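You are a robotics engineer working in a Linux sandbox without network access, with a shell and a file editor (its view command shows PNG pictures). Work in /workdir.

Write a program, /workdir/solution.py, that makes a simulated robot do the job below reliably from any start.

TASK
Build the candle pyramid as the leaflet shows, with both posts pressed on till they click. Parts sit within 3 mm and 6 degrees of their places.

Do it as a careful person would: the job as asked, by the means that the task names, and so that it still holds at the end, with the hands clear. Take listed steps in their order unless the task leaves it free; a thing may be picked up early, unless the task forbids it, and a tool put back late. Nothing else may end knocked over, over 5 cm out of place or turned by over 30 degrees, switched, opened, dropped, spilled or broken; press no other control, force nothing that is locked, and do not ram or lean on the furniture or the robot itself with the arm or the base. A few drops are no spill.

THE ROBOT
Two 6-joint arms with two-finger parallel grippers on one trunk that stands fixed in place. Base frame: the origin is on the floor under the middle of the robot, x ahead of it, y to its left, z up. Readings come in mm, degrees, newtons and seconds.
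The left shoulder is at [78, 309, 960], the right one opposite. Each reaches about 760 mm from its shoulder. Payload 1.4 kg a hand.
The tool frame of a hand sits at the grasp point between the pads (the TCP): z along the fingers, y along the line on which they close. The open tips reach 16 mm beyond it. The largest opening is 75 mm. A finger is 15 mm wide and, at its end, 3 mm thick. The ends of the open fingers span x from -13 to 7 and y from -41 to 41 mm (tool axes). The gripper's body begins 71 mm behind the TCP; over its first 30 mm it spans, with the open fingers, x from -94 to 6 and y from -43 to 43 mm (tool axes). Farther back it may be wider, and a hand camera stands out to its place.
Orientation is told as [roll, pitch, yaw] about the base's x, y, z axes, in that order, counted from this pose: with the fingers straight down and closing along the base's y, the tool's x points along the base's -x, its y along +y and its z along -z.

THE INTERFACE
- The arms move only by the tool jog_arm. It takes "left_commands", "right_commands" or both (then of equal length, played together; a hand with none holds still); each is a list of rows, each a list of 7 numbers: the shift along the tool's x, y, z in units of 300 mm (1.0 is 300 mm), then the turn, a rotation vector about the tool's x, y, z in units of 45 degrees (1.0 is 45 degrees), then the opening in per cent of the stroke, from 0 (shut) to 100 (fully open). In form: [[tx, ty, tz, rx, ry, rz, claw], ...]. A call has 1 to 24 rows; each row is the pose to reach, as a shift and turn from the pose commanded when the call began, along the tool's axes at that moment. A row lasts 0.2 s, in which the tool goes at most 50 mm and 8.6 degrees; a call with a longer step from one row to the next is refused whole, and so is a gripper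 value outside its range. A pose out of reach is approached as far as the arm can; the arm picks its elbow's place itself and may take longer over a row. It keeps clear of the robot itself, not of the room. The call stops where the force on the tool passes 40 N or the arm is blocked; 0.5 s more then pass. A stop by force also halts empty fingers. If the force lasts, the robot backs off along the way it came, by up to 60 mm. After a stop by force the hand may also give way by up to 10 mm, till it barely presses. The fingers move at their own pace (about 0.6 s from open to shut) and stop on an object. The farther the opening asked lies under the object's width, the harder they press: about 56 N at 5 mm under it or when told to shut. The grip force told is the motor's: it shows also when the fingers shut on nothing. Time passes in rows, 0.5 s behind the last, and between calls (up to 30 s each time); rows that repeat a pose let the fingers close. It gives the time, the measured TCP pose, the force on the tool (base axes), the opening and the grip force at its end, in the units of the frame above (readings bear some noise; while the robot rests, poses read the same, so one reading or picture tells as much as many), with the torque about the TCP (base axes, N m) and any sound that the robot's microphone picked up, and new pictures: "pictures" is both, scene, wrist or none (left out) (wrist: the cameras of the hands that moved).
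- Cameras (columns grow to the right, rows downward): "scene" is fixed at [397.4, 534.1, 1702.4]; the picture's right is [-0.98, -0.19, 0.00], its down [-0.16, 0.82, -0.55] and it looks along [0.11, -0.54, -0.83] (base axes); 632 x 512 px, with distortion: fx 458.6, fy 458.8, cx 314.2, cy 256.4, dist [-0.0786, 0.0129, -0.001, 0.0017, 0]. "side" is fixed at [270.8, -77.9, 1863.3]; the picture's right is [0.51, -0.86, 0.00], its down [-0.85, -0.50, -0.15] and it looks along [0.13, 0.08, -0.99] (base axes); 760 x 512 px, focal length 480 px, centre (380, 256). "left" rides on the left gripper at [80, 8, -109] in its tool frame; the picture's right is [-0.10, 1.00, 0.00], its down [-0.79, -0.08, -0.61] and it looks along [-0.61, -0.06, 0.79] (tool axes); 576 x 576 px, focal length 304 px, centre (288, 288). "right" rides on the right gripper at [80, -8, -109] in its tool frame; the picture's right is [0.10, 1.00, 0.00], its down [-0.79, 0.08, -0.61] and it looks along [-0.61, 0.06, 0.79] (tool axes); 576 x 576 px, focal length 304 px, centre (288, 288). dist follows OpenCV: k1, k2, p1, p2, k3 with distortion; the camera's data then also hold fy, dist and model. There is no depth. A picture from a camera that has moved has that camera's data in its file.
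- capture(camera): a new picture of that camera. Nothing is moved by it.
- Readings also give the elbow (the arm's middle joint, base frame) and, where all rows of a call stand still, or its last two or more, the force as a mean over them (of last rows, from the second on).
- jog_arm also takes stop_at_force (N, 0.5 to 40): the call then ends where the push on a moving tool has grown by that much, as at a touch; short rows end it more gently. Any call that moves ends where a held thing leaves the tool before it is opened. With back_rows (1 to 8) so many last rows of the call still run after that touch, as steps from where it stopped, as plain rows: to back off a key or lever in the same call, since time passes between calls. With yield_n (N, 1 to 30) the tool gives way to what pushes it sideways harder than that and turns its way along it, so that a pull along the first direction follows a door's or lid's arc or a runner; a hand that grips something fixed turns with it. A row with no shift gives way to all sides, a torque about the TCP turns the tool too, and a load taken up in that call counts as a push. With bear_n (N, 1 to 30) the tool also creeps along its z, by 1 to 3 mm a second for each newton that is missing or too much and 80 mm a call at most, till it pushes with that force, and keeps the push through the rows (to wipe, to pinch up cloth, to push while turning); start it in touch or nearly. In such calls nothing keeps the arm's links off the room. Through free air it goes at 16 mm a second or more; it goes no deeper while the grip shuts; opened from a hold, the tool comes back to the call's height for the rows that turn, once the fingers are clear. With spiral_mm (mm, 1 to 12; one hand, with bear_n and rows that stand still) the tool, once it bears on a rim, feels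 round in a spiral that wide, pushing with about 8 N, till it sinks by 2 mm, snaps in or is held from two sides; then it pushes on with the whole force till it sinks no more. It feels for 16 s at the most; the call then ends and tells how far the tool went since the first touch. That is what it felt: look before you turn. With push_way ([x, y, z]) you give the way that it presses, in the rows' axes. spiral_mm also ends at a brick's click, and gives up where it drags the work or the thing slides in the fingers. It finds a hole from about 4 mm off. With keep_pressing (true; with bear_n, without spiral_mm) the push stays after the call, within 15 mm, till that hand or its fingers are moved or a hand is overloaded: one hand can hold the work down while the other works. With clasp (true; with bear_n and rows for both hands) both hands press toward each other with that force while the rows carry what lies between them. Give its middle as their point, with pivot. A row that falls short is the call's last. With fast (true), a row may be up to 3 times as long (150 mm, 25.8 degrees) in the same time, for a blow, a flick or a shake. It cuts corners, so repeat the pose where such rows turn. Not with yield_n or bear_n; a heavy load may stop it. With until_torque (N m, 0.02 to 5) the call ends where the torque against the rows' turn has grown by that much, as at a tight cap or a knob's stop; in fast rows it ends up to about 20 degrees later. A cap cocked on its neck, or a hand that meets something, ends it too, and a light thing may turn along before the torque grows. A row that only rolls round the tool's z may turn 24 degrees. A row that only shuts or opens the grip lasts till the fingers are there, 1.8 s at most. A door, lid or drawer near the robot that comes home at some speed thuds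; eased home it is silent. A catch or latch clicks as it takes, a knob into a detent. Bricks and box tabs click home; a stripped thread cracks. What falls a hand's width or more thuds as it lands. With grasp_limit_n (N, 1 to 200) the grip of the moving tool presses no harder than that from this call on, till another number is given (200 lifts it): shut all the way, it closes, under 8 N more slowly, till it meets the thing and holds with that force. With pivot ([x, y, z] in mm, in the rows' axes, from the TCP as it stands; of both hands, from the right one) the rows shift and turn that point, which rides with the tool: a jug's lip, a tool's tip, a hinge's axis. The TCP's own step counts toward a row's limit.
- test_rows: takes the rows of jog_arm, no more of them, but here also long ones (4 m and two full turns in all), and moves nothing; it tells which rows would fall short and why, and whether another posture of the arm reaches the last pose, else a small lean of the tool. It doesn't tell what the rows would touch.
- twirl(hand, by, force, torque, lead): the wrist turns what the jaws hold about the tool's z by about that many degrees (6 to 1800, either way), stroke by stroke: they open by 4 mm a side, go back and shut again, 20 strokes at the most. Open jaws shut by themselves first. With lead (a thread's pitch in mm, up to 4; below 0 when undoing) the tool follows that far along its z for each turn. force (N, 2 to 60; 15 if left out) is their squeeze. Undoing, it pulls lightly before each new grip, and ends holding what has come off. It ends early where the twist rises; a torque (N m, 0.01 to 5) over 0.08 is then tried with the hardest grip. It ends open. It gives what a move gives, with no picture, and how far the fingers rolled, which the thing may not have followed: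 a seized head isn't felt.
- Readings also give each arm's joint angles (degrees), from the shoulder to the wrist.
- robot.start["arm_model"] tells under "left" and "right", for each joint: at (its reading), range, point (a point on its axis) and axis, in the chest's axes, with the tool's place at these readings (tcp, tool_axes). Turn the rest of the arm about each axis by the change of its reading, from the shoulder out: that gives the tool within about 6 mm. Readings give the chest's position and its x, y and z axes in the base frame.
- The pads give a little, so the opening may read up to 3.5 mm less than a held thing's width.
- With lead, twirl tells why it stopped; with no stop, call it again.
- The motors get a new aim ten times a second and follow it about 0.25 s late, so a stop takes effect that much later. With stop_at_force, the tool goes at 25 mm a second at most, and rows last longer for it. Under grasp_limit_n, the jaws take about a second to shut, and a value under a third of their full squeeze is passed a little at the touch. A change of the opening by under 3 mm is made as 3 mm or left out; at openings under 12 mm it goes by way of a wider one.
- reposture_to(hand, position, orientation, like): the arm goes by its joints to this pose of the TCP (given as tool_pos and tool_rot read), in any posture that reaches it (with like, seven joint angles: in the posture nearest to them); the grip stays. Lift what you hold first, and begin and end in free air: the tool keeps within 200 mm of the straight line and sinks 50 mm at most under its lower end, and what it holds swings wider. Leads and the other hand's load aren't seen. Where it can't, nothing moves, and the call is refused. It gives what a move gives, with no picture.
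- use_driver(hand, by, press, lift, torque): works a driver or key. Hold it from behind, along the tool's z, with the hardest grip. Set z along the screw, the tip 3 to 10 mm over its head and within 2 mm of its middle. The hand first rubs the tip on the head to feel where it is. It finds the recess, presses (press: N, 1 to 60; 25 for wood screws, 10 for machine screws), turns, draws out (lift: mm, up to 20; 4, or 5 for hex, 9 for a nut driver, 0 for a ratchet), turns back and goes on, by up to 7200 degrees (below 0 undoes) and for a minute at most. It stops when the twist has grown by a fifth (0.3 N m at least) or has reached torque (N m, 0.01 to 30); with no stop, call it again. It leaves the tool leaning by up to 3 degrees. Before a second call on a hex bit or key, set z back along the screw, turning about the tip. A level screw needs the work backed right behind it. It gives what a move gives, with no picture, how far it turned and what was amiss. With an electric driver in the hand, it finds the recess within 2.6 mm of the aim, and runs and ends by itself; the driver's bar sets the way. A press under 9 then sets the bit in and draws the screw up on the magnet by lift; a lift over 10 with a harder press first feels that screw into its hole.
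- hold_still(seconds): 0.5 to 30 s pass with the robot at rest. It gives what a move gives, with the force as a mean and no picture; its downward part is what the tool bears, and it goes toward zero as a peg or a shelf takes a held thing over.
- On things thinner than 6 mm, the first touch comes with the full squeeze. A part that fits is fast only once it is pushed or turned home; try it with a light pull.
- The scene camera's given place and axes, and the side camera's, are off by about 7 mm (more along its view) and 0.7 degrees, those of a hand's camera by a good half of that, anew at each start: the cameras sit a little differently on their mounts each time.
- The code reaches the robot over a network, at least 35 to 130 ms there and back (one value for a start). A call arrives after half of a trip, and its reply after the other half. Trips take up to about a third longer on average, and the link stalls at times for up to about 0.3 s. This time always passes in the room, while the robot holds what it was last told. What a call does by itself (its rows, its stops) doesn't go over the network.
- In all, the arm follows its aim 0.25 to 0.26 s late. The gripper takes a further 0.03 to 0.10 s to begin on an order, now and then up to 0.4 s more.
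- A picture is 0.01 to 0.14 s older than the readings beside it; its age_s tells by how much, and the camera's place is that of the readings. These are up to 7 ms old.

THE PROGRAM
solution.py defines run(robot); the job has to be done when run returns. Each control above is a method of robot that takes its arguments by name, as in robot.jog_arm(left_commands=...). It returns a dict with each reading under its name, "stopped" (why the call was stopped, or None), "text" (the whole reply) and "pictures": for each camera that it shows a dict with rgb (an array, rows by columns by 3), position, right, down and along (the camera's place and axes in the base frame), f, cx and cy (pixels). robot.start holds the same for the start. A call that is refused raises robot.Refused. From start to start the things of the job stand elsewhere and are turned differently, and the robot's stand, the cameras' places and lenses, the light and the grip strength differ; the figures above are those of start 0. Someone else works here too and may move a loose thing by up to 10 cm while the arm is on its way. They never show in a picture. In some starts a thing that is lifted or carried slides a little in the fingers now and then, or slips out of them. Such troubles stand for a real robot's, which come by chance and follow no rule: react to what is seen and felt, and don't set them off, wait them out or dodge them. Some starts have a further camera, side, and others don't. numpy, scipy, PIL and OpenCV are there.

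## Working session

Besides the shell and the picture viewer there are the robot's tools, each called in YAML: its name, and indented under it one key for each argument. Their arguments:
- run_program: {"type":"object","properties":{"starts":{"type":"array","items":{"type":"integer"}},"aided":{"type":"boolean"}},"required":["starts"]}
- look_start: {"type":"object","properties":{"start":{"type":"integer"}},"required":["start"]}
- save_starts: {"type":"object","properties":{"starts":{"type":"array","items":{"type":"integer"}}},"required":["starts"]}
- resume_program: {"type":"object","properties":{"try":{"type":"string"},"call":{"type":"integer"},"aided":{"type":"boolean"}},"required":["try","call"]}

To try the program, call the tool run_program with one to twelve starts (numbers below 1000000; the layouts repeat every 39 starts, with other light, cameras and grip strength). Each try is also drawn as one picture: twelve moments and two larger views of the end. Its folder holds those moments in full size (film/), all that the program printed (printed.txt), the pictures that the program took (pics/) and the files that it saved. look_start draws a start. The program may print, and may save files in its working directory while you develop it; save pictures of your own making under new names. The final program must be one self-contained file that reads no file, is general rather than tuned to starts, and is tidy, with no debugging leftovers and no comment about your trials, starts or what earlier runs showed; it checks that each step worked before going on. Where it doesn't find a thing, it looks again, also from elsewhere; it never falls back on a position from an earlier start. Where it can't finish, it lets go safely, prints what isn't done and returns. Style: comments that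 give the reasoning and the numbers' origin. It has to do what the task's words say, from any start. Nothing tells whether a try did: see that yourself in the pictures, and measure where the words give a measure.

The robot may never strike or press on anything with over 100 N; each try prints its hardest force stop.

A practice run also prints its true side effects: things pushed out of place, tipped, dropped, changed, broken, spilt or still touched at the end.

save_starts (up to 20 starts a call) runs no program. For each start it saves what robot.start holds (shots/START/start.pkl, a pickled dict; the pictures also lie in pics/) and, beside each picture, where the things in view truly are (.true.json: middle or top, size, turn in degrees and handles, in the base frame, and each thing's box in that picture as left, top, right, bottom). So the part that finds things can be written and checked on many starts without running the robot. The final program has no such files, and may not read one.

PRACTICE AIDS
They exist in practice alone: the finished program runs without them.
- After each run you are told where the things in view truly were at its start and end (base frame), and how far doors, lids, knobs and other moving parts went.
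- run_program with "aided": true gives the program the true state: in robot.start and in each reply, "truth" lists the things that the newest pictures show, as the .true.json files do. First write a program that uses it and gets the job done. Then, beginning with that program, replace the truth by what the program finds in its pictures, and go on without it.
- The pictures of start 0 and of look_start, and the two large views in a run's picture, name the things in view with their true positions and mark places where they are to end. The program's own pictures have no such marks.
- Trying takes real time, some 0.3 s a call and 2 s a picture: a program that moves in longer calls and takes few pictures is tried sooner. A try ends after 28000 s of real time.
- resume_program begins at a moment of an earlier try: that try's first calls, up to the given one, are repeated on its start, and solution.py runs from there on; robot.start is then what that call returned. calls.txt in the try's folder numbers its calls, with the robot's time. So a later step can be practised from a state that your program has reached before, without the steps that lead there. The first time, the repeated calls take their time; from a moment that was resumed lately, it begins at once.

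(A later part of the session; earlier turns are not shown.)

```bash
cd /workdir; cat exp/late.py exp/full.py; cat dev/rec.py; cat dev/d7.py dev/d8.py; cat dev/ed.py; cat dev/build.py
```

```text
STEPS = [s for s in STEPS if s[0] in (TURNTABLE, POST, BAR, SPINDLE, FAN)]
LIMIT = (2400, 4)
LIMIT = (5000, 4)


# ---- dev harness: record every call and reply ----
import pickle as _pickle, traceback as _tb, time as _time, zlib as _zlib, base64 as _b64
class _Rec:
    def __init__(s, robot):
        s._r = robot; s.start = robot.start; s.Refused = robot.Refused; s.log = [('start', {}, s._pack(robot.start))]
    def _pack(s, r):
        r = dict(r, real=_time.time(), cpu=_time.process_time())
        if r.get('pictures'):
            r['pictures'] = {k: dict(v, rgb=None if 'log' in vars(s) else cv2.imencode('.png', v['rgb'])[1]) for k, v in r['pictures'].items() if k in ('left', 'right')}
        return r
    def __getattr__(s, name):
        f = getattr(s._r, name)
        def call(**kw):
            try: r = f(**kw)
            except s.Refused as e:
                s.log.append((name, kw, dict(refused=str(e)))); raise
            s.log.append((name, kw, s._pack(r))); return r
        return call
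_run = run
EXTRA, TRACE, STATES, _R = [], [], {}, []
def judge(T):
    N = lambda n: [t for t in T if t['name'] == n]
    if not N('pyramid base'): return 'no base in truth'
    b = N('pyramid base')[0]; B = shift(*b['centre'][:2], 740) @ turn('z', b['yaw'] + 90); tt = N('turntable')
    seats = {'brass candle cup': [(*r, 35.5) for r in RINGS], 'pyramid candle': [(*r, 71.5) for r in RINGS], 'turntable': [(0, 0, 48)],
             'turned post': [(*p, 107) for p in POST_PEGS], 'cross bar': [(0, 0, 181)], 'spindle': [(0, 0, 138)], 'fan wheel': [(0, 0, 232)], 'carol singer': [0] * 3}
    out = []; worst = 0
    for n, S in seats.items():
        if len(N(n)) < len(S): out.append('%d %s unseen' % (len(S) - len(N(n)), n))
        for t in N(n):
            p = carry(inv(B), t['centre'])
            e = np.hypot(np.hypot(*p[:2]) - 33, p[2] - 61) if n == 'carol singer' else norm(np.array(S) - p, axis=1).min()
            if e > 3 or t['tilt'] > 5: out.append('BAD %s off %.0f tilt %d' % (n, e, t['tilt']))
            else: worst = max(worst, e)
    return 'worst %.1f ' % worst + '; '.join(out)
def _one_thread():
    import ctypes
    cv2.setNumThreads(1)
        for n in ('scipy_openblas_set_num_threads64_', 'scipy_openblas_set_num_threads', 'openblas_set_num_threads64_', 'openblas_set_num_threads'):
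            with suppress(Exception): getattr(ctypes.CDLL(p), n)(1)
def run(robot):
    np.set_printoptions(precision=1, suppress=True, linewidth=200)
    _one_thread(); r = _Rec(robot); t = _time.time(); c = _time.process_time(); _R[:] = [r]; r.t0 = t
    try: _run(r)
    except Exception: print(_tb.format_exc()[-400:]); TRACE.append(_tb.format_exc())
    finally:
        if 'truth' in robot.start:
            try: trace('JUDGE', judge(r.capture(camera='scene')['truth'])); print(TRACE[-1][:150])
            except Exception: print(_tb.format_exc()[-300:])
        _pickle.dump(r.log, open('log.pkl', 'wb')); _pickle.dump(STATES, open('states.pkl', 'wb')); open('trace.txt', 'w').write('\n'.join(TRACE) + '\n')
        print('calls', len(r.log), 'pics', sum(n == 'capture' for n, _, _ in r.log), 'real %.0f cpu %.0f' % (_time.time() - t, _time.process_time() - c))

def _fmt(x):
    if isinstance(x, (float, np.floating)): return '%.2f' % x
    if isinstance(x, np.ndarray) and x.dtype.kind == 'f': return '[' + ' '.join('%.1f' % v for v in x.ravel()) + ']'
    if isinstance(x, (list, tuple)): return '(' + ' '.join(map(_fmt, x)) + ')'
    return str(x)
def trace(*a):
    TRACE.append('%d ' % (len(_R[0].log) - 1 if _R else 0) + ' '.join(map(_fmt, a)))
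def load_state(robot, blob):
    S = _pickle.loads(_zlib.decompress(_b64.b85decode(blob) if isinstance(blob, str) else blob))
    b = Builder.__new__(Builder); b.robot = robot; b.floor, b.room = S['floor'].astype(float), S['room'].astype(float)
    kinds = {(k.name, k.height): k for k in [BASE, *PARTS, *HOLDERS.values()]}
    b.things = [Thing(kinds.get(t[:2]) or next(k for k in kinds.values() if k.name == t[0]), t[2]) for t in S['things']]; b.base = b.things[0]
    for t, r in zip(b.things, S['things']): t.score, t.host, t.seat = r[3], None if r[4] is None else b.things[r[4]], r[5]
    b.arms = []
    for d, l in zip(S['arms'], S['loads']):
        a = Arm.__new__(Arm); a.sounds, a.astray = '', False; vars(a).update(d); a.robot = robot; a.load = None if l is None else b.things[l]; b.arms.append(a)
    b.arms[0].partner, b.arms[1].partner = b.arms[::-1]
    b.vacated = []
    b.wall, b.back = b.base.pose[1, 3] - 615, np.inf; b.call0 = S['call']; b.unknown, b.tours, b.handled, b.aimed, b.failed = 0, 1, None, np.eye(4), []
    for k, v in S.get('more', {}).items(): setattr(b, k, v)
    return b
def checkpoint(b, seat):
    idx = {id(t): i for i, t in enumerate(b.things)}; n = len(b.robot.log) - 1
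    trace('==', seat and seat[0].name, 'call', n + getattr(b, 'call0', 0))
    late = _R and 't0' in vars(_R[0]) and (_time.time() - _R[0].t0 > LIMIT[0] or sum('HITCH' in t for t in TRACE) > LIMIT[1])
    STATES[n] = _zlib.compress(_pickle.dumps(dict(arms=[{k: v for k, v in vars(a).items() if k not in ('robot', 'load', 'partner')} for a in b.arms],
        loads=[idx.get(id(a.load)) for a in b.arms], floor=b.floor.astype(np.int16), room=np.minimum(b.room, 250).astype(np.uint8), call=n + getattr(b, 'call0', 0),
        things=[(t.kind.name, t.kind.height, t.pose, t.score, idx.get(id(t.host)), t.seat) for t in b.things],
        more={k: v for k, v in vars(b).items() if k not in ('robot', 'arms', 'things', 'base', 'floor', 'room', 'handled', 'call0')})))
    if late: raise TimeoutError('dev limit')
LIMIT = globals().get('LIMIT', (2000, 5))
import sys,pickle,glob,numpy as np
np.set_printoptions(precision=2,suppress=True,linewidth=200)
rows=[]
for d in sorted(glob.glob('/workdir/runs/03[4-7]_*')+glob.glob('/workdir/runs/04[0-9]_*')):
    try: L=pickle.load(open(d+'/log.pkl','rb'))
    except Exception: continue
    T={t['name']:np.array(t['centre']) for t in L[-1][2].get('truth',[])}
    if 'fan wheel' in T and T['fan wheel'][2]==972: rows.append([T[n][:2]-T['pyramid base'][:2] for n in('turntable','cross bar','spindle','fan wheel')])
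R=np.array(rows);pickle.dump(R,open('/tmp/d7.pkl','wb'));print(len(R))
print('rms less rounding',np.sqrt(np.maximum((R**2).sum(2).mean(0)-1/3,0)),'mean',R.mean(0).tolist())
u=R[:,3]/np.linalg.norm(R[:,3],axis=1,keepdims=True);print('along fan',(R*u[:,None]).sum(2).mean(0))
r=np.linalg.norm(R[:,3],axis=1);print(sorted(r.round(1).tolist()))
rng=np.random.default_rng(0);vals=np.unique(r.round(2))
for lo,hi in [(2.2,2.2),(2.4,2.4),(2.6,2.6),(1.5,2.6),(1.5,3),(1.8,2.8),(1.8,3.2),(1.2,3.4),(1,3),(2,2.6),(1.2,2.6),(1.2,2.8)]:
    n=200000;rr=rng.uniform(lo,hi,n);a=rng.uniform(0,7,n);b=rng.uniform(0,1,(n,2));o=np.linalg.norm(np.round(b+rr[:,None]*np.c_[np.cos(a),np.sin(a)])-np.round(b),axis=1).round(2)
    print(lo,hi,'ll %.1f'%sum(np.log((o==v).mean()+1e-6) for v in r.round(2)))
import sys,pickle,glob
from sol import *
np.set_printoptions(precision=1,suppress=True,linewidth=200)
for d in [d for a in sys.argv[1:] for d in sorted(glob.glob('/workdir/runs/'+a+'*'))]:
    try: L=pickle.load(open(d+'/log.pkl','rb'));tr=open(d+'/trace.txt').read().split('\n')
    except Exception: continue
    c=[l for l in tr if ' centre ' in l]
    if not c: continue
    n=int(c[-1].split()[0]);b=[t for t in L[-1][2]['truth'] if t['name']=='pyramid base'][0]['centre'];side='left' if 'left_commands' in L[n][1] else 'right';s=''
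    p0=np.array(L[n-1][2].get(side+'_tool_pos') or L[n-3][2][side+'_tool_pos'])
    for i in range(n-1,n+4):
        T={t['name']:np.subtract(t['centre'],b)[:2].astype(int) for t in L[i][2].get('truth',[])};p=L[i][2].get(side+'_tool_pos')
        s+=' |%d,%d b%s'%(*T.get('fan wheel',(9,9)),'%d,%d'%tuple(T.get('cross bar',(9,9))))+(' h%s'%(p-p0)[:2] if p and i in(n,n+1) else '')
    print(d[-3:],side[0],c[-1].split('centre')[1].split(']')[0]+']',s)
def sub(f,a,b):
    f='/workdir/src/'+f if '/' not in f else f
    s=open(f).read();assert s.count(a)==1,(f,a[:80],s.count(a));open(f,'w').write(s.replace(a,b))
def fn(f,start,new,end=None):
    """replaces from the line beginning with `start` up to the next def/class of the same or lower indent"""
    import re
    f='/workdir/src/'+f if '/' not in f else f
    L=open(f).read().split('\n');i=[k for k,l in enumerate(L) if l.startswith(start)];assert len(i)==1,(start,i);i=i[0]
    ind=len(start)-len(start.lstrip());j=i+1
    while j<len(L) and not (L[j].strip() and len(L[j])-len(L[j].lstrip())<=ind): j+=1
    while L[j-1].strip()=='' : j-=1
    L[i:j]=new.rstrip('\n').split('\n') if new else []
    open(f,'w').write('\n'.join(L))
"""build.py dev [exp/file.py] [RUN:CALL] | final | lib: concatenates src/*.py (+ experiment + recorder) into solution.py"""
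import sys,glob,os,re
os.chdir('/workdir')
src=''.join(open(f).read() for f in sorted(glob.glob('src/*.py')))
open('dev/sol.py','w').write(src+open('dev/rec.py').read())
a=sys.argv[1:]
if a==['lib']: sys.exit()
if a!=['final']:
    for f in [f for f in a if ':' in f]:
        import pickle,zlib,base64
        run,n=f.split(':');d=sorted(glob.glob('runs/'+run+'*'),key=len)[0];S=pickle.load(open(d+'/states.pkl','rb'))[int(n)]
        src+='\nSTATE = '+repr(base64.b85encode(S).decode())+'\n';print('resume',d,'at call',pickle.loads(zlib.decompress(S))['call'])
        src=src.replace('builder = Builder(robot)','builder = load_state(robot, STATE)').replace('        builder.prepare()\n','')
    src+=''.join('\n'+open(f).read() for f in a if f.endswith('.py'))+open('dev/rec.py').read()
else: src=re.sub(r'(?m)^ *(trace|checkpoint)\(.*\n','',src).rstrip()+'\n'
open('solution.py','w').write(src)
print(len(src.split('\n')),'lines')
```

```bash
cd /workdir; cat src/50_finding.py src/70_plan.py
```

```text
# --------------------------------------------------------------------------------------------
# Calibrating, and finding things
# --------------------------------------------------------------------------------------------

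# Middle and half width of each material in (log red/green, log blue/green), the table being grey.
COLOURS = {"brass": ((0.32, -0.88), (0.34, 0.5)), "red": ((1.2, 0.0), (0.55, 0.35)),
           "green": ((-0.5, -0.3), (0.36, 0.25)), "wood": ((0.36, -0.27), (0.2, 0.18)),
           "grey": ((0.0, 0.0), (0.12, 0.12))}
GROUND_LEVEL = (TABLE + TRAY) / 2
GROUND = np.stack(np.broadcast_arrays(*np.ogrid[130:780:3, -620:620:3], GROUND_LEVEL), -1)


def hues(picture, points):
    tones = picture.tone[tuple(picture.project(points)[0].round().astype(int).T[::-1])]
    rgb = (tones / 1000) ** 2 - 3
    return np.log(rgb[:, ::2] / rgb[:, 1:2])


def balance_colours(arm, pictures, base):
    """Takes the bare table around the base as the camera's grey."""
    points = carry(base.pose, circle(BASE.radius + 14, 120))
    arm.grey = np.median(np.concatenate(
        [hues(each, points[each.shows(points, [base])]) for each in pictures if each.arm is arm]), 0)


def votes(pictures, points, colour, things=()):
    """For each point, how many pictures show the colour there, and how many show the point."""
    middle, width = COLOURS[colour]
    ayes, views = np.zeros((2, len(points)))
    for picture in pictures:
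        shown = picture.shows(points, things)
        if shown.any():
            views += shown
            ayes[shown] += norm((hues(picture, points[shown]) - picture.arm.grey - middle) / width, axis=1) < 1
    return ayes, views


def find_mount(arm, pictures):
    """Corrects the camera's place on the hand by where it sees the open fingers' tips. In the
    brightest of several pictures the fingers alone stay dark."""
    left, top, zoom = 130, 200, 4
    tone = np.max([each.tone[top:top + 130, left:-left].mean(2) for each in pictures], 0)
    tone = cv2.resize(tone, None, fx=zoom, fy=zoom, interpolation=cv2.INTER_CUBIC)
    dark = tone < np.percentile(tone, (5, 60)) @ (0.6, 0.4)
    _, labels, stats, _ = cv2.connectedComponentsWithStats(dark.astype(np.uint8))
    tips = []
    for label in 1 + np.argsort(-stats[1:, cv2.CC_STAT_AREA])[:2]:
        blob = np.argwhere(labels == label)[:, ::-1]
        tips.append(list((blob[blob[:, 1] < blob[:, 1].min() + 3 * zoom].mean(0) + 0.5) / zoom - 0.5))
    tips = (np.array(sorted(tips)) + (left, top) - pictures[0].centre) / pictures[0].focal

    def misses(step):
        local = carry(inv(shift(*step) @ arm.given_mount), [(5.5, -39.3, 15.3), (5.5, 39.3, 15.3)])
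        return (local[:, :2] / local[:, 2:] - tips).ravel()
    arm.mount = shift(*least_squares(misses, np.zeros(3)).x) @ arm.given_mount


def calibrate(arms, sightings, base):
    """Fits the joints' errors, the trunk's pose and the base's place to the poses in which the
    cameras saw the base. The table is level, and its height is TABLE, by definition.
    Returns each sighting's misfit, in units of its expected error."""
    mounts, start = [arm.mount for arm in arms], base.pose
    # Expected values and their spread. The task tells of 2 to 6 degrees in all at the hand, and of
    # 0.4 degrees for a camera; the arms' weight leans the trunk by about a degree.
    usual = np.r_[[*np.zeros(6), *SAG, 0, 0, 0] * 2, 0, 0, 0, 0, -0.9, 0, 0, 0, 0]
    sigmas = np.r_[[*[3] * 6, *[0.4] * 6] * 2, 30, 30, 8, 0.3, 0.4, 3, 200, 200, 30]
    typical = angles(1, hand_pose(([250, 250, 450, 450], [100, 400, 100, 400], 790), 0, 10))

    def misses(values):
        trunk = nudged(np.eye(4), values[24:30], np.array([0, 0, 960]))
        for arm, mount, own in zip(arms, mounts, values[:24].reshape(2, 12)):
            arm.flaws, arm.trunk = own[:9], trunk
            arm.mount = nudged(mount, np.r_[0, 0, 0, own[9:]], np.zeros(3))
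        base.pose = shift(*values[-3:-1]) @ start @ turn("z", values[-1])
        # A sighting is good to about 0.7 mm and 0.15 degrees, the gears' play included.
        errors = np.ravel([gap(picture.reckoned() @ seen, base.pose, base.pose[:3, 3])
                           / ([0.7] * 3 + [0.15] * 3) for picture, seen in sightings])
        # The fingertips lie within some mm of their readings; this ties the frame to the robot's.
        strays = [(arm.links(typical)[2] - links(arm.sign, typical)[2])[:, :2, 3] for arm in arms]
        return np.r_[errors / (1 + (errors / 3) ** 2) ** 0.25, np.ravel(strays) / 8,
                     (values - usual) / sigmas]
    best = least_squares(misses, usual, x_scale=sigmas).x
    return norm(misses(best)[:6 * len(sightings)].reshape(-1, 6), axis=1) / np.sqrt(6)


def rest_poses(kind, tilt, place):
    """The ways in which a thing may lie at a lean with its marks over a place."""
    yaws = np.arange(0, 360, 15) if tilt else np.arange(0, kind.period or 1, 340 / kind.radius)
    poses = turn("z", yaws) @ turn("y", tilt)
    poses[:, :3, 3] = place - carry(poses, [(0, 0, np.mean(kind.marks))])[:, 0]
    poses[:, 2, 3] = place[2] + kind.rise(tilt)
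    return poses


def resting(thing, across=6, up=2, tilt=None):
    """The mover for a thing that rests on the ground; one that stands is close to level."""
    tilt = tilt or (1.5 if lean(thing.pose) < 5 else 12)
    return [thing], shift(*thing.middle()), (across, across, up, tilt, tilt, 10)


def candidates(pictures, kind, ground, count):
    """Places on the ground over which the pictures agree on the kind's colour: so many of the best
    for a thing that stands, then those for one that lies flat."""
    places = []
    for marks in [kind.marks] + [[kind.rise(tilt)] for tilt in kind.rests if 85 < tilt < 95]:
        ayes, views = np.mean([votes(pictures, ground.reshape(-1, 3) + (0, 0, mark), kind.colour)
                               for mark in marks], 0)
        share = (ayes / (views + 0.5)).reshape(GROUND.shape[:2])
        # A patch of the right size stands out from its surroundings; a cloth of that colour doesn't.
        share = (cv2.GaussianBlur(share, (0, 0), kind.patch / 5)
                 - cv2.GaussianBlur(share, (0, 0), kind.patch * 0.8))
        peaks = (share == cv2.dilate(share, np.ones((11, 11)))) & (share > 0.04)
        places += list(ground[peaks][np.argsort(-share[peaks])][:count])
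    return places


def sight_base(picture, guess=None):
    """The base's pose as one picture shows it, though the camera may be 7 degrees off."""
    best = Thing(BASE, None)
    for place in candidates([picture], BASE, GROUND, 10) if guess is None else [None]:
        tries = [Thing(BASE, pose) for pose in ([guess] if place is None else
                                                rest_poses(BASE, 0, np.r_[place[:2], TABLE])[::4])]
        for thing in sorted(tries, key=lambda thing: -snap([picture], thing, []))[:2]:
            fit([picture], [thing], [resting(thing, 30, 30, 6)], [], (8, 6, 5, 4, 3, 2, 1.5, 1, 1))
            thing.score *= min(thing.seen / 350, 1)
            best = max(best, thing, key=lambda thing: thing.score)
        if best.score > 0.55:
            break
    return best


def plausible(pictures, thing, others):
    """1 if a thing shows its colour and was seen from within 400 mm. Unless it was seen from as
    close as 200 mm, it also needs table or tray around it, which folds of cloth have not."""
    patch = np.concatenate([circle(thing.kind.patch, 12, mark) for mark in thing.kind.marks])
    ayes, views = votes(pictures, carry(thing.pose, patch), thing.kind.colour, others)
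    around = circle(thing.extent() + 10, 24, GROUND_LEVEL) + thing.middle() * (1, 1, 0)
    bare, seen = np.sum([votes(pictures, around, colour, [thing, *others])
                         for colour in ("grey", "wood")], (0, 2))
    distance = min(norm(picture.pose[:3, 3] - thing.middle()) for picture in pictures)
    shares = [ayes.sum() / (views.sum() + 1) / 0.2, 400 / distance, (2 * bare + 4) / (seen + 4) / 0.75]
    return np.prod(np.minimum(shares, 1) ** (1, 2, np.clip(distance / 100 - 2, 0, 2)))


def refine(pictures, thing, others):
    """Fits a resting thing to pictures whose cameras may each be a little off."""
    pictures = [copy(picture) for picture in pictures]
    cameras = [([each], each.pose, (1, 1, 0.5, 0.1, 0.1, 0.1)) for each in pictures] * (len(pictures) > 1)
    fit(pictures, [thing], [resting(thing), *cameras], others)


def nearest(pictures, point, others):
    """The four closest pictures that show a point."""
    return sorted((each for each in pictures if each.shows(point[None], others)[0]),
                  key=lambda each: norm(each.pose[:3, 3] - point))[:4]


def recognise(pictures, kind, place, others, hunch=None):
    """The best reading of what the nearest pictures show at a place as a thing of this kind.
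    hunch is the pose in which other pictures seemed to show it."""
    pictures = nearest(pictures, place + (0, 0, np.mean(kind.marks)), others)
    best, levels = Thing(kind, shift(*place)), (TABLE - GROUND_LEVEL, TRAY - GROUND_LEVEL)
    for tilt in (*kind.rests, *kind.props) if pictures else []:
        hiding = others + [Thing(HOLDERS[kind], shift(*place[:2], TRAY))
                           for _ in range(kind in HOLDERS and not tilt)]
        tries = [Thing(kind, pose) for pose in rest_poses(kind, tilt, place)]
        tries = sorted(tries, key=lambda thing: -snap(pictures, thing, hiding, 7, levels))[:3]
        for thing in tries + [Thing(kind, hunch)] * (hunch is not None and not tilt):
            refine(pictures, thing, hiding)
            thing.score *= min(thing.seen / 150, 1) * plausible(pictures, thing, hiding)
            # Even with one side up on a tray's edge, a small thing leans by over 17 degrees.
            if thing.score > best.score and not tilt > 17 > lean(thing.pose):
                best = thing
        if best.score > 0.55 and not tilt:
            break
    return best


# --------------------------------------------------------------------------------------------
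# Planning: which arm holds a thing how, and where it is put down on the way
# --------------------------------------------------------------------------------------------

# Per kind: the height of the grip on the axis, how far toward the fingertips that point lies, the
# thickness there, and a cost for the less secure grips.
GRIPS = {CUP: [(22, 10, 19.2, 0), (24.5, 10.5, 19.2, 0.3), (12, 8, 34, 1), (12, 11, 34, 1.5),
               (4, 11, 20.6, 2)],
         TURNTABLE: [(29, 7, 17.6, 0)],
         SINGER: [(20, 8, 18.2, 0), (25, 9, 17.8, 0.3), (23, 12, 18, 0.6), (10, 11, 18.6, 1.5)],
         CANDLE: [(50, 7, 14, 0), (52, 12, 14, 1)],
         POST: [(130, 4, 19.8, 0), (105, 4, 19.8, 0.4), (130, 11, 19.8, 1)],
         BAR: [(8, 10, 24, 0), (10, 10, 24, 0.2), (12, 10, 24, 0.5)],
         SPINDLE: [(160, 10, 13.6, 0), (160, 12, 13.6, 0.6)],
         FAN: [(28, 9, 17.2, 0), (30.5, 10, 17.2, 0.3)]}
GAP = 6  # the least room between an open finger and the thing
HOVER = 20  # between the fingertips and a thing's top, or a thing and its seat, at the first look
EXTRA_MOVE = 5  # the cost of putting a thing down and taking it anew


class Holds:
    """The ways to hold a kind. A hold fixes the tool to the thing, but for a spin about the thing's
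    axis, which is chosen anew at each place. pads is the point of the tool that meets the thing."""

    def __init__(self, kind):
        def hold(height, beyond, width, cost, pitch, yaw=0, roll=0, offset=0, aside=0):
            pads = shift(aside, 0, beyond)
            tool = (shift(0, offset, height) @ turn("z", yaw) @ turn("y", -pitch) @ turn("z", roll)
                    @ FINGERS_DOWN @ inv(pads))
            hand = np.concatenate(hand_spheres(width + 4))
            room = (Thing(kind, np.eye(4)).distance(carry(tool, hand[:, :3])) - hand[:, 3]).min()
            return [(tool, pads[:3, 3], width, cost)] * bool(room > 0.7 or aside)
        pitches = range(-148, 149, 4) if len(kind.rests) > 1 else range(-40, 61, 4)
        holds = [hold(*grip, pitch) for grip in GRIPS[kind] for pitch in pitches]
        if kind is BAR:
            # Across its width, at some offset along it. Far from the arms that is out of reach; then
            # the fingertips' lower corners pinch its bush, which can be done from any side.
            holds = [hold(*grip, cost + (offset / 60) ** 2, pitch, 90, offset=offset)
                     for *grip, cost in GRIPS[kind] for pitch in pitches for offset in range(-60, 61, 20)]
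            holds += [hold(16, 14.5, 14.6, 2.5, pitch, yaw, aside=4)
                      for yaw in range(0, 180, 12) for pitch in range(24, 53, 4)]
        if kind in (CUP, SINGER):  # by their ends, to get them out of a corner
            holds += [hold(kind.height / 2, 10, np.ptp(carry(turn("y", pitch), kind.skin)[:, 0]), 3, pitch, roll=roll)
                      for pitch in (range(54, 115, 12) if kind is CUP else [90]) for roll in (-90, 90)]
        self.tools, self.pads, self.widths, self.costs = map(np.array, zip(*chain(*holds)))
        self.spins = turn("z", np.arange(0, 360, 180 if kind is BAR else 12))

    def nearest(self, grip, width):
        """The hold that is most like the way in which a thing has come to sit in the hand."""
        unlike = norm((inv(self.tools) - grip)[:, :3, 2:] * (60, 1), axis=(1, 2))
        return (unlike + abs(self.widths - width)).argmin()


HOLDS = {kind: Holds(kind) for kind in GRIPS}


def levelled(pose):
    """A round thing's pose, spun about its axis so that its y axis is level."""
    return shift(*pose[:3, 3]) @ turn("z", bearing(pose[:, 2])) @ turn("y", lean(pose))


def rise_over(thing, pose, tools):
    """How far above its grip the hand waits, so that the fingertips are over the thing's top."""
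    top = carry(pose, thing.kind.skin)[:, 2].max()
    return np.maximum(top - tools[..., 2, 3], 5) + 12 + HOVER


def raised(tools, rise):
    """Tool poses lifted by rise. Near the slab they also back away, along the gap of the fingers."""
    way = np.cross(tools[..., :3, 1], (0, 0, 1))
    away = way[..., 0] * np.clip(SLAB_FRONT + 60 - tools[..., 0, 3], 0, 45)
    return shift(away * way[..., 0], away * way[..., 1], rise) @ tools


def pose_costs(bench, arm, thing, tools, rises, widths):
    """How awkward it is to come down to tool poses: 0 is ideal, and 5 is worth a detour."""
    q, allowed = arm.angles(tools)
    high, reached = arm.angles(raised(tools, rises))
    # Near its joints' limits, and with the elbow nearly straight, an arm is hard to steer.
    slack = np.min([q - LOWEST, HIGHEST - q, high - LOWEST, HIGHEST - high], 0) / (8, 8, 25, 8, 20, 12)
    costs = 2 * (np.maximum(1 - slack, 0) ** 2).sum(1) + ((q[:, 4] - 90) / 70) ** 2 + (q[:, 5] / 130) ** 2
    costs += ((lean(tools @ FINGERS_DOWN) - 10) / 40) ** 2
    for failed in bench.failed:  # after a failure, rather try from another side
        costs += 2.5 * np.exp(-(norm((tools - failed) * (2, 2, 2, 1 / 30), axis=(1, 2)) ** 2))
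    costs[~(allowed & reached)] = np.inf
    for postures in (q, high, (q + high) / 2):
        for width in np.unique(widths):
            pick = np.isfinite(costs) & (widths == width)
            if pick.any():
                things, ground = bench.clearance(arm, postures[pick], width, thing)
                costs[pick] += 3 * np.maximum(1 - things / 14, 0) ** 2 + np.maximum(1 - ground / 4, 0) ** 2
                # In a tight spot the fingers can open 3 mm less, and a tip may brush the ground.
                costs[pick] += np.where((things < -1.5) | (ground < -3), np.inf, 15 * (things < 2.5))
    return costs


def efforts(bench, arm, thing, pose, depth=None, only=slice(None)):
    """Per hold, the cost of having it on a thing at a pose, and the tool pose that goes with it.
    depth is how far the thing is to be lowered into a seat; None means that it is to be taken."""
    holds = HOLDS[thing.kind]
    tools = (pose if thing.kind.period else levelled(pose)) @ holds.spins @ holds.tools[only, None]
    costs = np.full(tools.shape[:2], np.inf)
    tried = (tools[..., 2, 2] < -0.17) & ~behind_slab(
        pose[:3, 3], (shift(z=17) @ tools @ arm.mount)[..., :3, 3], 12)
    if tried.any():
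        widths = np.broadcast_to(holds.widths[only, None], costs.shape)[tried] + 2 * GAP
        rises = np.maximum(rise_over(thing, pose, tools[tried]), (depth or 0) + HOVER)
        costs[tried] = pose_costs(bench, arm, thing, tools[tried], rises, widths)
    if thing.kind is POST and depth:  # a long lever folds the soft wrist before the post clicks
        costs += (norm((tools - arm.links(arm.angles(tools)[0])[1])[..., :2, 3], axis=2) / 150) ** 4
    best = np.arange(len(costs)), costs.argmin(1)
    return costs[best], tools[best]


def stops(bench, thing, tilt, count):
    """Poses in which a thing could be put down in one of its rests, at so many places: on bare,
    flat ground, well spread, and best where there is much room and both arms reach."""
    places = GROUND[::4, ::4][bench.room[::4, ::4] > (thing.extent() if tilt else thing.kind.radius) + 12]
    places[:, 2] = bench.floor[cell(places)]
    room = np.min([other.distance(places + (0, 0, height)) for other in bench.besides(thing)
                   for height in (5, 20)] + [places[:, 0] - SLAB_FRONT - 40], 0) - thing.kind.radius
    merits = np.minimum(room, 60) - norm(abs(places[:, :2]) - (350, 200), axis=1) / 8
    for _ in range(count):
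        if (room > 15).any():
            place = places[np.where(room > 15, merits, -np.inf).argmax()]
            room[norm(places - place, axis=1) < 60] = 0
            for yaw in range(0, 360, 45) if tilt else range(0, 180, 30) if thing.kind is BAR else [0]:
                pose = turn("z", yaw) @ turn("y", tilt)
                middle = carry(pose, (0, 0, thing.kind.height / 2))
                yield shift(*place + (-middle[0], -middle[1], thing.kind.rise(tilt))) @ pose


def plan(bench, things, goal, depth):
    """The first move of the cheapest way to get one of some like things to a goal pose, as (thing,
    arm, hold, stop). stop is None if the move ends at the goal; stops are tried if that is poor."""
    def both(thing, pose, depth):
        return np.array([efforts(bench, arm, thing, pose, depth)[0] for arm in bench.arms]
                        ) + HOLDS[thing.kind].costs / 2
    kind, end = things[0].kind, both(things[0], goal, depth)
    # A thing that is still in a hand goes on from there.
    starts = [(arm.load, np.where(np.outer([each is arm for each in bench.arms],
                                           np.arange(end.shape[1]) == arm.hold), 0, np.inf))
              for arm in bench.arms if arm.load]
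    thing, start = min(starts or [(thing, both(thing, thing.pose, None)) for thing in things],
                       key=lambda pair: (pair[1] + np.minimum(end, 7)).min()
                       - 20 * (lean(pair[0].pose) > 15))  # lying things first: they need more room
    # The spindle can't stand without its holder. The longer the search, the less is asked.
    further = chain(stops(bench, thing, 0, 30 * (kind is not SPINDLE)),
                    *[stops(bench, thing, tilt, 10) for tilt in kind.rests[1:]])
    poses, tables, totals = [None], [end], (start + end)[None]
    while np.isfinite(start.min() + end.min()) and totals.min() > 8 + len(poses) / 5:
        batch = list(islice(further, 8))
        if not batch:
            break
        poses += batch
        tables += [both(thing, pose, 0) for pose in batch]
        onward = np.r_[0, np.full(len(poses) - 1, np.inf)]
        for _ in range(3):
            arriving = (tables + onward[:, None, None]).min(0)
            onward[1:] = EXTRA_MOVE + (tables + arriving).min((1, 2))[1:]
        totals = start + tables + onward[:, None, None]
    trace("plan", thing.kind.name, thing.middle(), lean(thing.pose), totals.min())
    if not np.isfinite(totals.min()):
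        raise Hitch(f"no arm can bring a {kind.name} to its place")
    stop, side, hold = np.unravel_index(totals.argmin(), totals.shape)
    return thing, bench.arms[side], hold, poses[stop]
```

```bash
cd /workdir; cat src/60_bench.py; cat dev/sim.py | head -120
```

```text
# --------------------------------------------------------------------------------------------
# The bench: what stands where, and how the arms get about
# --------------------------------------------------------------------------------------------

# Large things come first, as they hide the small ones.
PARTS = {TURNTABLE: 1, FAN: 1, POST: 2, SPINDLE: 1, CANDLE: 4, BAR: 1, SINGER: 3, CUP: 4}
# Hand poses (x, y, yaw, tilt) from which the left camera covers its half of the table.
SURVEY = [(250, 370, 55, 0), (350, 390, 15, 10), (450, 370, 5, 25), (450, 190, -15, 25),
          (360, 170, -15, 10), (260, 170, -72, 0), (235, 170, -12, 0), (240, 350, -65, 0),
          (260, 330, 0, 0)]
SURVEY_HEIGHTS = (985, 1030, 1085)  # at the first, the tips pass 35 mm over the spindle
PARKED = np.array([-20.0, -22, 112, 62, 90, 0])
WALL = 615  # the bench stands in a corner; its wall is about 650 mm to the right of the base
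MARGIN = 22  # kept in fast moves, which stray by up to about 10 mm


def cell(points):
    """Index into maps of the GROUND grid."""
    index = np.round((points[..., :2] - GROUND[0, 0, :2]) / 3).astype(int)
    return tuple(np.moveaxis(np.clip(index, 0, np.subtract(GROUND.shape[:2], 1)), -1, 0))


def spheres(arm, q, width, loaded=True):
    """All of an arm's spheres and the points of its load, as centres and radii."""
    groups = arm_spheres(arm, q, width)
    if arm.load and loaded:
        skin = arm.load.kind.skin
        groups.append((carry(arm.links(q)[2] @ arm.grip, skin), np.zeros(len(skin))))
    return np.concatenate([c for c, _ in groups], -2), np.concatenate([r for _, r in groups])


def apart(first, second):
    """The distance between the arms, less a berth of 15 mm. Each is given as (arm, angles,
    opening), the first with a stack of angles."""
    def whole(arm, q, width):
        centres, radii = spheres(arm, q, width)
        elbow = arm.links(q)[0][..., None, :3, 3]
        upper = elbow + ((60, 300 * arm.sign, 960) - elbow) * [[0.2], [0.4], [0.6]]
        return np.concatenate([centres, upper], -2), np.r_[radii, 42, 42, 42]
    (centres, radii), (others, sizes) = whole(*first), whole(*second)
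    berths = radii[:, None] + sizes + 15
    return np.array([(cdist(each, others) - berths).min() for each in centres])


class Bench:
    def __init__(self, robot):
        self.robot, self.arms = robot, [Arm(robot, side) for side in ("left", "right")]
        self.arms[0].partner, self.arms[1].partner = self.arms[::-1]
        self.things, self.base = [], None
        self.floor, self.room = np.full(GROUND.shape[:2], TRAY), np.zeros(GROUND.shape[:2])
        self.unknown = TRAY + SPINDLE.height - 5  # how high things not yet found may reach
        self.wall, self.back = -510, np.inf  # the room's limits to the right and ahead
        self.tours, self.vacated = 0, []  # the places from which things have gone
        self.handled = None  # the part that is being worked on
        self.aimed, self.failed = np.eye(4), []  # tool poses: the last tried, and those that failed

    def built(self):
        return [self.base] + [thing for thing in self.things if thing.host]

    def loose(self, kind):
        return [thing for thing in self.things if thing.kind is kind and not thing.host]

    def missing(self, kind):
        return PARTS[kind] - sum(thing.kind is kind for thing in self.things)

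    def besides(self, thing):
        return [other for other in self.things if other is not thing]

    def look(self, arm):
        raw = self.robot.capture(camera=arm.side)["pictures"][arm.side]
        arm.note_pose(camera_pose(raw) @ inv(arm.given_mount))
        if arm.load:
            arm.load.pose = arm.tool @ arm.grip
        return Picture(arm, raw, self.arms)

    def clearance(self, arm, q, width, handled=None):
        """For a stack of postures, the distances from things and from the ground; the robot's own
        parts count as things. In planning for a thing to be handled, that thing, any load and the
        other arm, which can make way, are left out."""
        centres, radii = spheres(arm, q, width, not handled)
        x, y, z = np.moveaxis(centres, -1, 0)
        # The robot guards the slab by its own readings, and by the aim, which leads by up to 9 mm.
        read = carry(links(arm.sign, q)[2] @ inv(arm.links(q)[2]), centres)
        slab = np.minimum(slab_distance(centres) - 4, slab_distance(read) - 9)
        shoulders = np.maximum(np.hypot(x - 60, abs(y) - 300) - 60, z - 1020)
        room = np.minimum((np.minimum(np.minimum(slab, shoulders), y - self.wall) - radii).min(1), 30)
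        for thing in set(self.things) - {handled, arm.load}:
            reach = thing.extent() + room[:, None] + radii
            near = cdist([thing.middle()], centres.reshape(-1, 3)).reshape(reach.shape) < reach
            if near.any():
                postures, parts = near.nonzero()
                np.minimum.at(room, postures, thing.distance(centres[near]) - radii[parts])
        if not handled:
            other = arm.partner
            room = np.minimum(room, apart((arm, q, width), (other, other.q, other.width)))
        return room, (z - radii - np.maximum(self.floor[cell(centres)], self.unknown)).min(1)

    def free(self, arm, q):
        """The room that an arm as it is, with its load, would have in a stack of postures."""
        return np.minimum(*self.clearance(arm, q, arm.width))

    def route(self, arm, goal):
        """The shortest chain of joint-space lines to a posture that keeps the margin, or as much
        of it as its ends allow. Lines are only checked once a shortest chain uses them."""
        ends = np.array([arm.q, goal])
        tools, rooms = arm.links(ends)[2], np.array(self.clearance(arm, ends, arm.width))[:, None]
        if rooms[0, 0, 1] < -5:
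            raise Hitch(f"the {arm.side} arm's goal is blocked")
        lifted, allowed = arm.angles(shift(z=np.array([[15, 35, 60, 100, 150, 210]]).T) @ tools)
        bent = (ends[:, None] + list(product((-14, 0, 14), (-45, -28, -14, -5), (-20, 0, 20, 40),
                                             (-30, 0, 30), [0], [0]))).reshape(-1, 6)
        vias = np.r_[lifted[allowed], bent[((bent > LOWEST) & (bent < HIGHEST)).all(1)]]

        def clear(q):
            # The room has to grow with the distance from an end, and fast among unknown things.
            away = cdist(arm.links(q)[2][:, :3, 3], tools[:, :3, 3])
            least = rooms - 1.5 + 0.12 * away
            least[1] += np.clip(-rooms[1], 0, 0.5 * away)
            return (self.clearance(arm, q, arm.width) > np.minimum(least.min(2), MARGIN)).all(0)
        nodes = np.r_[ends, vias[clear(vias)]]
        places = arm.links(nodes)[2][:, :3, 3]
        lengths = cdist(places, places) + 2 * cdist(nodes, nodes)
        costs, checked = lengths + 80, set()
        for _ in range(600):
            before, path = dijkstra(costs, indices=0, return_predecessors=True)[1], [1]
            while path[0] > 0:
                path.insert(0, before[path[0]])
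            if path[0] < 0:
                break
            for i, j in sorted(set(zip(path, path[1:])) - checked):
                if not clear(np.linspace(nodes[i], nodes[j], 3 + int(lengths[i, j] / 14))).all():
                    costs[i, j] = costs[j, i] = np.inf
                    break
                checked.add((i, j))
            else:
                return nodes[path[1:]]
        raise Hitch(f"the {arm.side} arm finds no clear way")

    def travel(self, arm, goal, rest=3):
        *vias, goal = self.route(arm, goal)
        for q in vias:
            arm.follow([q], 36)
        arm.follow([goal], 36, rest)

    def park(self, arm):
        if abs(arm.q - PARKED).max() > 5:
            self.travel(arm, PARKED, rest=0)

    def viewpoints(self, arm, target, ranges):
        """Free postures in which the camera has a target in the part of its picture that the
        fingers leave open."""
        yaw, tilt, far, above, aside = np.transpose(list(product(
            np.arange(-130, 71, 12) * arm.sign, range(-8, 73, 10), ranges, (14, 27), (-18, 0, 18))))
        tools = hand_pose((0, 0, 0), yaw, tilt)
        eyes = tools @ arm.mount @ turn("x", above) @ turn("y", aside)
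        tools[:, :3, 3] = target - eyes[:, :3, 2] * far[:, None] - eyes[:, :3, 3]
        q, allowed = arm.angles(tools)
        allowed &= ~behind_slab(target, (tools @ arm.mount)[:, :3, 3], 25)
        # Behind the kit stands the leaflet, which leans back by 30 degrees.
        allowed &= (carry(tools, [(0, 0, 0), (-94, 0, -85)]) @ (1, 0, -0.58) < self.back - 0.58 * TABLE).all(1)
        return q[allowed][self.free(arm, q[allowed]) > MARGIN + 3]

    def best_view(self, arm, points, ranges, beside=None, spare=None):
        """Goes to where the camera sees most of some points, from close by and across the sight
        line from an earlier camera. spare is a posture that the other arm is going to take."""
        target, other = points.mean(0), arm.partner
        q = self.viewpoints(arm, target, ranges)
        if spare is not None:
            q = q[apart((arm, q, arm.width), (other, spare, STROKE)) > MARGIN]
        eyes = (arm.links(q)[2] @ arm.mount)[:, :3, 3]
        starts, ends = np.tile(points, (len(q), 1)), np.repeat(eyes, len(points), 0)
        hidden = np.any([thing.hides(starts, ends) for thing in self.things], 0)
        ways = (ends - starts) / norm(ends - starts, axis=1, keepdims=True)
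        for centres, radii in arm_spheres(other, other.q, other.width):
            along = np.maximum(ways @ centres.T - (ways * starts).sum(1, keepdims=True), 0)
            hidden |= (cdist(starts, centres) ** 2 - along ** 2 < (1.25 * radii + 2) ** 2).any(1)
        ranges = norm(eyes - target, axis=1)
        merits = (1.05 - hidden.reshape(len(q), len(points)).mean(1)) / ranges
        if beside is not None:
            merits *= 0.1 + norm(np.cross(eyes - target, beside - target), axis=1) / ranges / norm(beside - target)
        q = q[np.argsort(-merits * (1 - norm(q - arm.q, axis=1) / 1500))]
        for _ in range(8):
            if len(q):
                with suppress(Hitch):
                    return self.travel(arm, q[0])
                q = q[norm(q - q[0], axis=1) > 30]
        raise Hitch(f"the {arm.side} camera finds no viewpoint")

    def inspect(self, place):
        """Close pictures of a place from two sides, as far as the nearer arm gets there."""
        arm, pictures = self.arms[int(place[1] < 0)], []
        self.park(arm.partner)
        with suppress(Hitch):
            for _ in range(2):
                self.best_view(arm, place + circle(22, 8), (200, 250, 310, 380),
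                               pictures[0].pose[:3, 3] if pictures else None)
                pictures.append(self.look(arm))
        return pictures

    def tour(self):
        """Pictures of the whole table, from higher up if the hand holds something long. Each
        further tour looks from somewhat other poses."""
        pictures, veer = [], (0, 18, -18)[self.tours % 3]
        self.tours += 1
        for arm in self.arms:
            self.park(arm.partner)
            for x, y, yaw, tilt in SURVEY:
                q, allowed = arm.angles(hand_pose((x, (y - veer) * arm.sign, SURVEY_HEIGHTS),
                                                  (yaw + veer) * arm.sign, tilt))
                with suppress(Hitch):
                    for posture in q[allowed & (self.free(arm, q) > MARGIN)][:1]:
                        self.travel(arm, posture)
                        pictures.append(self.look(arm))
        return pictures

    def sight(self, pictures, sightings):
        """Adds the base's pose in each picture that shows it well, and calibrates by them all.
        Returns the arm of each sighting that agrees with the outcome."""
        for picture in pictures:
            picture.refresh()
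            if self.base and not picture.shows(self.base.middle() + circle(70, 8)).any():
                continue
            seen = sight_base(picture, self.base.pose if self.things else None)
            if seen.score > 0.5:
                self.base = self.base or Thing(BASE, shift(*seen.pose[:2, 3], TABLE)
                                               @ turn("z", bearing(seen.pose[:, 0])))
                flipped = seen.pose[:3, 0] @ self.base.pose[:3, 0] < 0
                sightings[picture] = inv(picture.pose) @ seen.pose @ turn("z", 180 * flipped)
        if not sightings:
            raise Hitch("the pyramid's base is not to be seen")
        misfits = calibrate(self.arms, sightings.items(), self.base)
        trace("sight", len(misfits), misfits, self.base.pose[:3, 3])
        self.things = [self.base]
        return [picture.arm for picture, misfit in zip(sightings, misfits) if misfit < 2]

    def survey(self):
        """Calibrates both arms on the base, then finds the parts and the trays."""
        self.things, self.base = [], None
        pictures, sightings = self.tour(), {}
        for arm in self.arms:
            find_mount(arm, [each for each in pictures if each.arm is arm])
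        self.sight(pictures, sightings)
        self.wall = self.base.pose[1, 3] - WALL
        for arm in self.arms[::-1]:
            self.park(arm.partner)
            # Postures that differ as much as can be tell the joints' errors apart.
            choice = self.viewpoints(arm, self.base.middle(), (300, 350, 410))
            chosen = [choice[np.argmin(norm(choice - choice.mean(0), axis=1))]]
            while len(chosen) < 6:
                scale = np.array([2, 2, 2, 1, 1, 0.6])
                chosen.append(choice[cdist(choice * scale, chosen * scale).min(1).argmax()])
            while chosen:
                with suppress(Hitch):
                    self.travel(arm, chosen.pop(cdist([arm.q], chosen).argmin()))
                    pictures.append(self.look(arm))
        for _ in range(2):
            agreeing = self.sight([each for each in pictures if each not in sightings], sightings)
        if min(map(agreeing.count, self.arms)) < 5 or len(agreeing) < 0.8 * len(sightings):
            raise Hitch("the views of the base do not agree")
        for picture in pictures:
            picture.refresh()
        for arm in self.arms:
            balance_colours(arm, pictures, self.base)
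        self.find_parts(pictures, 0.09)
        self.map_floor(pictures)
        self.back = max(thing.middle()[0] + thing.kind.radius for thing in self.things)

    def find_parts(self, pictures, doubt, mercy=0):
        for kind in PARTS:
            if self.missing(kind):
                self.unknown = TRAY + max(each.height for each in PARTS if self.missing(each))
                self.find(pictures, kind, doubt, kind.passing - mercy)
        self.unknown = 0

    def find(self, pictures, kind, doubt, passing):
        """Adds the best matches for those things of a kind that are not accounted for. A match
        that lies, or that passes by less than doubt, is looked at from close by first."""
        def vacant(point):
            return all(thing.distance(point[None])[0] > 1 for thing in self.things)

        def accept(match):
            trace("found", kind.name, match.middle(), lean(match.pose), match.score)
            self.things.append(match)
            if kind in HOLDERS and lean(match.pose) < 10:
                self.things.append(Thing(HOLDERS[kind], shift(*match.pose[:2, 3], TRAY)))
        ground, matches = GROUND.copy(), []
        ground[norm(GROUND - self.base.middle(), axis=2) < BASE.radius, 2] += 22  # the base's top
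        for place in candidates(pictures, kind, ground, self.missing(kind) + 12):
            if self.missing(kind) and vacant(place + (0, 0, np.mean(kind.marks))):
                match = recognise(pictures, kind, place, self.things)
                if match.score > passing + 2 * doubt and lean(match.pose) < 10 and vacant(match.middle()):
                    accept(match)
                elif match.score > 0.15:
                    matches.append(match)
        doubtful = [match for match in matches if match.score < passing + doubt or lean(match.pose) > 10]
        looks = self.missing(kind) + 3
        while self.missing(kind) and matches:
            match = max(matches, key=lambda thing: thing.score)
            matches.remove(match)
            if not vacant(match.middle()):
                continue
            if match in doubtful and looks:
                looks -= 1
                mark = carry(match.pose, (0, 0, np.mean(kind.marks)))
                pictures += self.inspect(mark)
                place = np.r_[mark[:2], ground[cell(mark)][2]]
                matches.append(recognise(pictures, kind, place, self.things, match.pose))
            elif match.score > passing:
                accept(match)

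    def map_floor(self, pictures):
        """Tells trays from table by colour; hidden ground is taken to be like the nearest seen."""
        shares = []
        for colour, height in (("grey", TABLE), ("wood", TRAY)):
            ayes, views = votes(pictures, GROUND.reshape(-1, 3) + (0, 0, height - GROUND_LEVEL), colour, self.things)
            shares.append(cv2.GaussianBlur((ayes / (views + 0.3)).reshape(GROUND.shape[:2]), (0, 0), 0.8))
        table, tray = shares[0] > 0.55, cv2.morphologyEx(
            np.uint8(shares[1] > 0.45), cv2.MORPH_OPEN, np.ones((4, 4))) > 0
        hidden = cv2.dilate(np.uint8(views.reshape(table.shape) < 1), np.ones((5, 5))) > 0
        strange = cv2.morphologyEx(np.uint8(~(table | tray | hidden)), cv2.MORPH_OPEN, np.ones((5, 5))) > 0
        tray = tray[tuple(distance_transform_edt(~(table | tray), return_indices=True)[1])]
        self.floor = np.where(cv2.dilate(np.uint8(tray), np.ones((2, 2))), TRAY, TABLE)
        # The room's floor may look like the table, so only the ground among the things is trusted.
        rims = np.concatenate([thing.middle() + circle(thing.kind.radius + 25, 16) for thing in self.things])
        among = cv2.fillConvexPoly(np.zeros(tray.shape, np.uint8),
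                                   cv2.convexHull(np.int32(cell(rims)[::-1]).T), 1) > 0
        # How far the ground around each place is flat and bare.
        self.room = 3 * sum(distance_transform_edt(among & ~strange & level) for level in (tray, ~tray))
"""python sim.py N...: runs build() on a synthetic bench (layout N%39, seed N) with mock arms and mock vision."""
import os;os.environ['OPENBLAS_NUM_THREADS']='1'
import sys,pickle,json,glob,time,io,contextlib,sol
from sol import *
from mock import Mock
cv2.setNumThreads(1);np.set_printoptions(precision=1,suppress=True,linewidth=200)
NAMES={'brass candle cup':CUP,'pyramid candle':CANDLE,'turntable':TURNTABLE,'carol singer':SINGER,'cross bar':BAR,'spindle':SPINDLE,'fan wheel':FAN,'pyramid base':BASE}
class Robot(Mock):
    def jog_arm(s,left_commands=None,right_commands=None,**k):
        a=s.b.arms[left_commands is None];R=np.array(left_commands or right_commands);D=shift(*R[:,:3].T*300);D[:,:3,:3]=Rotation.from_rotvec(R[:,3:6]*45,degrees=True).as_matrix()
        q=angles(a.sign,links(a.sign,a.aim)[2]@D)
        class N: links=staticmethod(lambda q:links(a.sign,q));load=None
        c,r=spheres(N,q,a.width);g=(slab_distance(c)-r).min()
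        if g<3: trace('WARN guard %.0f'%g)
        s.thick=HOLDS[a.load.kind].widths[a.hold] if a.load else s.next if R[-1,6]==0 else 0
        return Mock.jog_arm(s,left_commands,right_commands)
    def capture(s,camera):
        s.log.append(0);a=s.b.arms[camera=='right'];C=links(a.sign,s.q.get(a.side,a.q))[2]@a.given_mount
        return {'pictures':{camera:dict(position=C[:3,3],right=C[:3,0],down=C[:3,1],along=C[:3,2],f=304,cx=288,cy=288)}}
def pinit(s,arm,raw,arms):
    s.arm,s.focal,s.centre=arm,304,np.array([287.5,287.5]);s.postures={e:(e.q.copy(),e.width) for e in arms};s.tone=np.zeros((576,576,0));s.refresh()
Picture.__init__=pinit
def mfit(pictures,things,movers,others,*a):
    c=sys._getframe(1).f_code.co_name
    for t in things:
        t.score,t.seen=.6,200
        if c in('locate','sits','follow_load'):
            n=sum(len(p.edges(t,others)[0]) for p in pictures)
            if n<50: trace('WARN',c,t.kind.name,'seen',n)
    if things[-1].kind is FAN and len(things)>2:
        n=len(pictures[1].edges([t for t in things if t.kind is SPINDLE][0],others)[0])
        if n<20: trace('WARN spindle seen',n)
sol.fit=mfit;sol.snap=lambda *a,**k:0.5;Handler.find_turn=lambda *a:0;Builder.take_stock=lambda s,m:0;sol.checkpoint=lambda b,seat:trace('==',seat and seat[0].name);sol.PATIENCE=6
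tk,pr=Handler.take,Arm.press
def take(s,a,t,h): s.robot.next=HOLDS[t.kind].widths[h];tk(s,a,t,h)
def press(a,p,n): trace('strain',abs(a.strain(p,30)).max());a.sounds='snap'
Handler.take,Arm.press=take,press
def bench(n):
    rng=np.random.default_rng(n);T={}
    for f in glob.glob(f'/workdir/shots/{n%39}/pics/*.true.json'):
        for t in json.load(open(f))['things']: T[(t['name'],tuple(t['centre']))]=t
    R=Robot();R.start=pickle.load(open(f'/workdir/shots/{n%39}/start.pkl','rb'));B=R.b=Builder(R);sol._R[:]=[R]
    sp=np.array([t for t in T.values() if t['name']=='spindle'][0]['centre'][:2])
    d=GROUND[...,:2]-sp;tray=(d[...,0]>-255)&(d[...,0]<68)&((d[...,1]>-40)&(d[...,1]<207)|(d[...,1]>492)&(d[...,1]<737));B.floor=np.where(tray,TRAY,TABLE)
    for t in sorted(T.values(),key=lambda t:t['name']!='pyramid base'):
        k=NAMES[t['name']];c=np.array(t['centre'],float)
        if t['tilt']>15: P=turn('z',rng.uniform(0,360))@turn('y',t['tilt']);P=shift(*c-carry(P,(0,0,k.height/2)))@P
        else: P=shift(*c[:2],TRAY if t['foot_top_z'][0]>744 else TABLE)@turn('z',t['yaw']+90)
        B.things.append(Thing(k,P))
        if k in HOLDERS: B.things.append(Thing(HOLDERS[k],shift(*c[:2],TRAY)))
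    B.things+=[Thing(POST,shift(*sp+(0,y),TRAY)) for y in(85,165)];B.base=B.things[0];B.unknown=0
    rims=np.concatenate([t.middle()+circle(t.kind.radius+25,16) for t in B.things])
    among=cv2.fillConvexPoly(np.zeros(tray.shape,np.uint8),cv2.convexHull(np.int32(cell(rims)[::-1]).T),1)>0
    B.room=3*sum(distance_transform_edt(among&(d[...,0]>-300)&l) for l in(tray,~tray))
    B.wall=B.base.pose[1,3]-WALL;B.back=max(t.middle()[0]+t.kind.radius for t in B.things)
    for a in B.arms: a.q=a.aim=PARKED.copy();a.flaws[:]=0
    return B
def go(n):
    B=bench(n);sol.TRACE.clear();t=time.process_time();end='OK'
    with contextlib.redirect_stdout(io.StringIO()):
        try: B.build()
        except Hitch as h: end='FAIL'
        B.leave()
    o=[];k=None
    for l in sol.TRACE:
        w=l.split()
        if w[1]=='plan':
            if w[2]!=k: k=w[2];o.append('|'+k[:3])
            o.append('%.0f'%float(w[-1]))
        if 'tilt' in w: o[-1]+='*'*('stop' in w)+('(%.0f)'%float(w[3]) if k in('post','bar','spindle','fan') else '')
        if w[1]=='strain': o[-1]+='s%.0f'%float(w[2])
        if w[1] in('HITCH','WARN') and o[-1:]!=['<'+' '.join(w[2:])[:45]+'>']: o.append('<'+' '.join(w[2:])[:45]+'>')
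    print(n,end,B.base.pose[:2,3].round(),round(bearing(B.base.pose[:,0])),' '.join(o),'calls',len(B.robot.log),'cpu',round(time.process_time()-t),flush=True);return B
if __name__=='__main__':
    for n in sys.argv[1:]: go(int(n))
```

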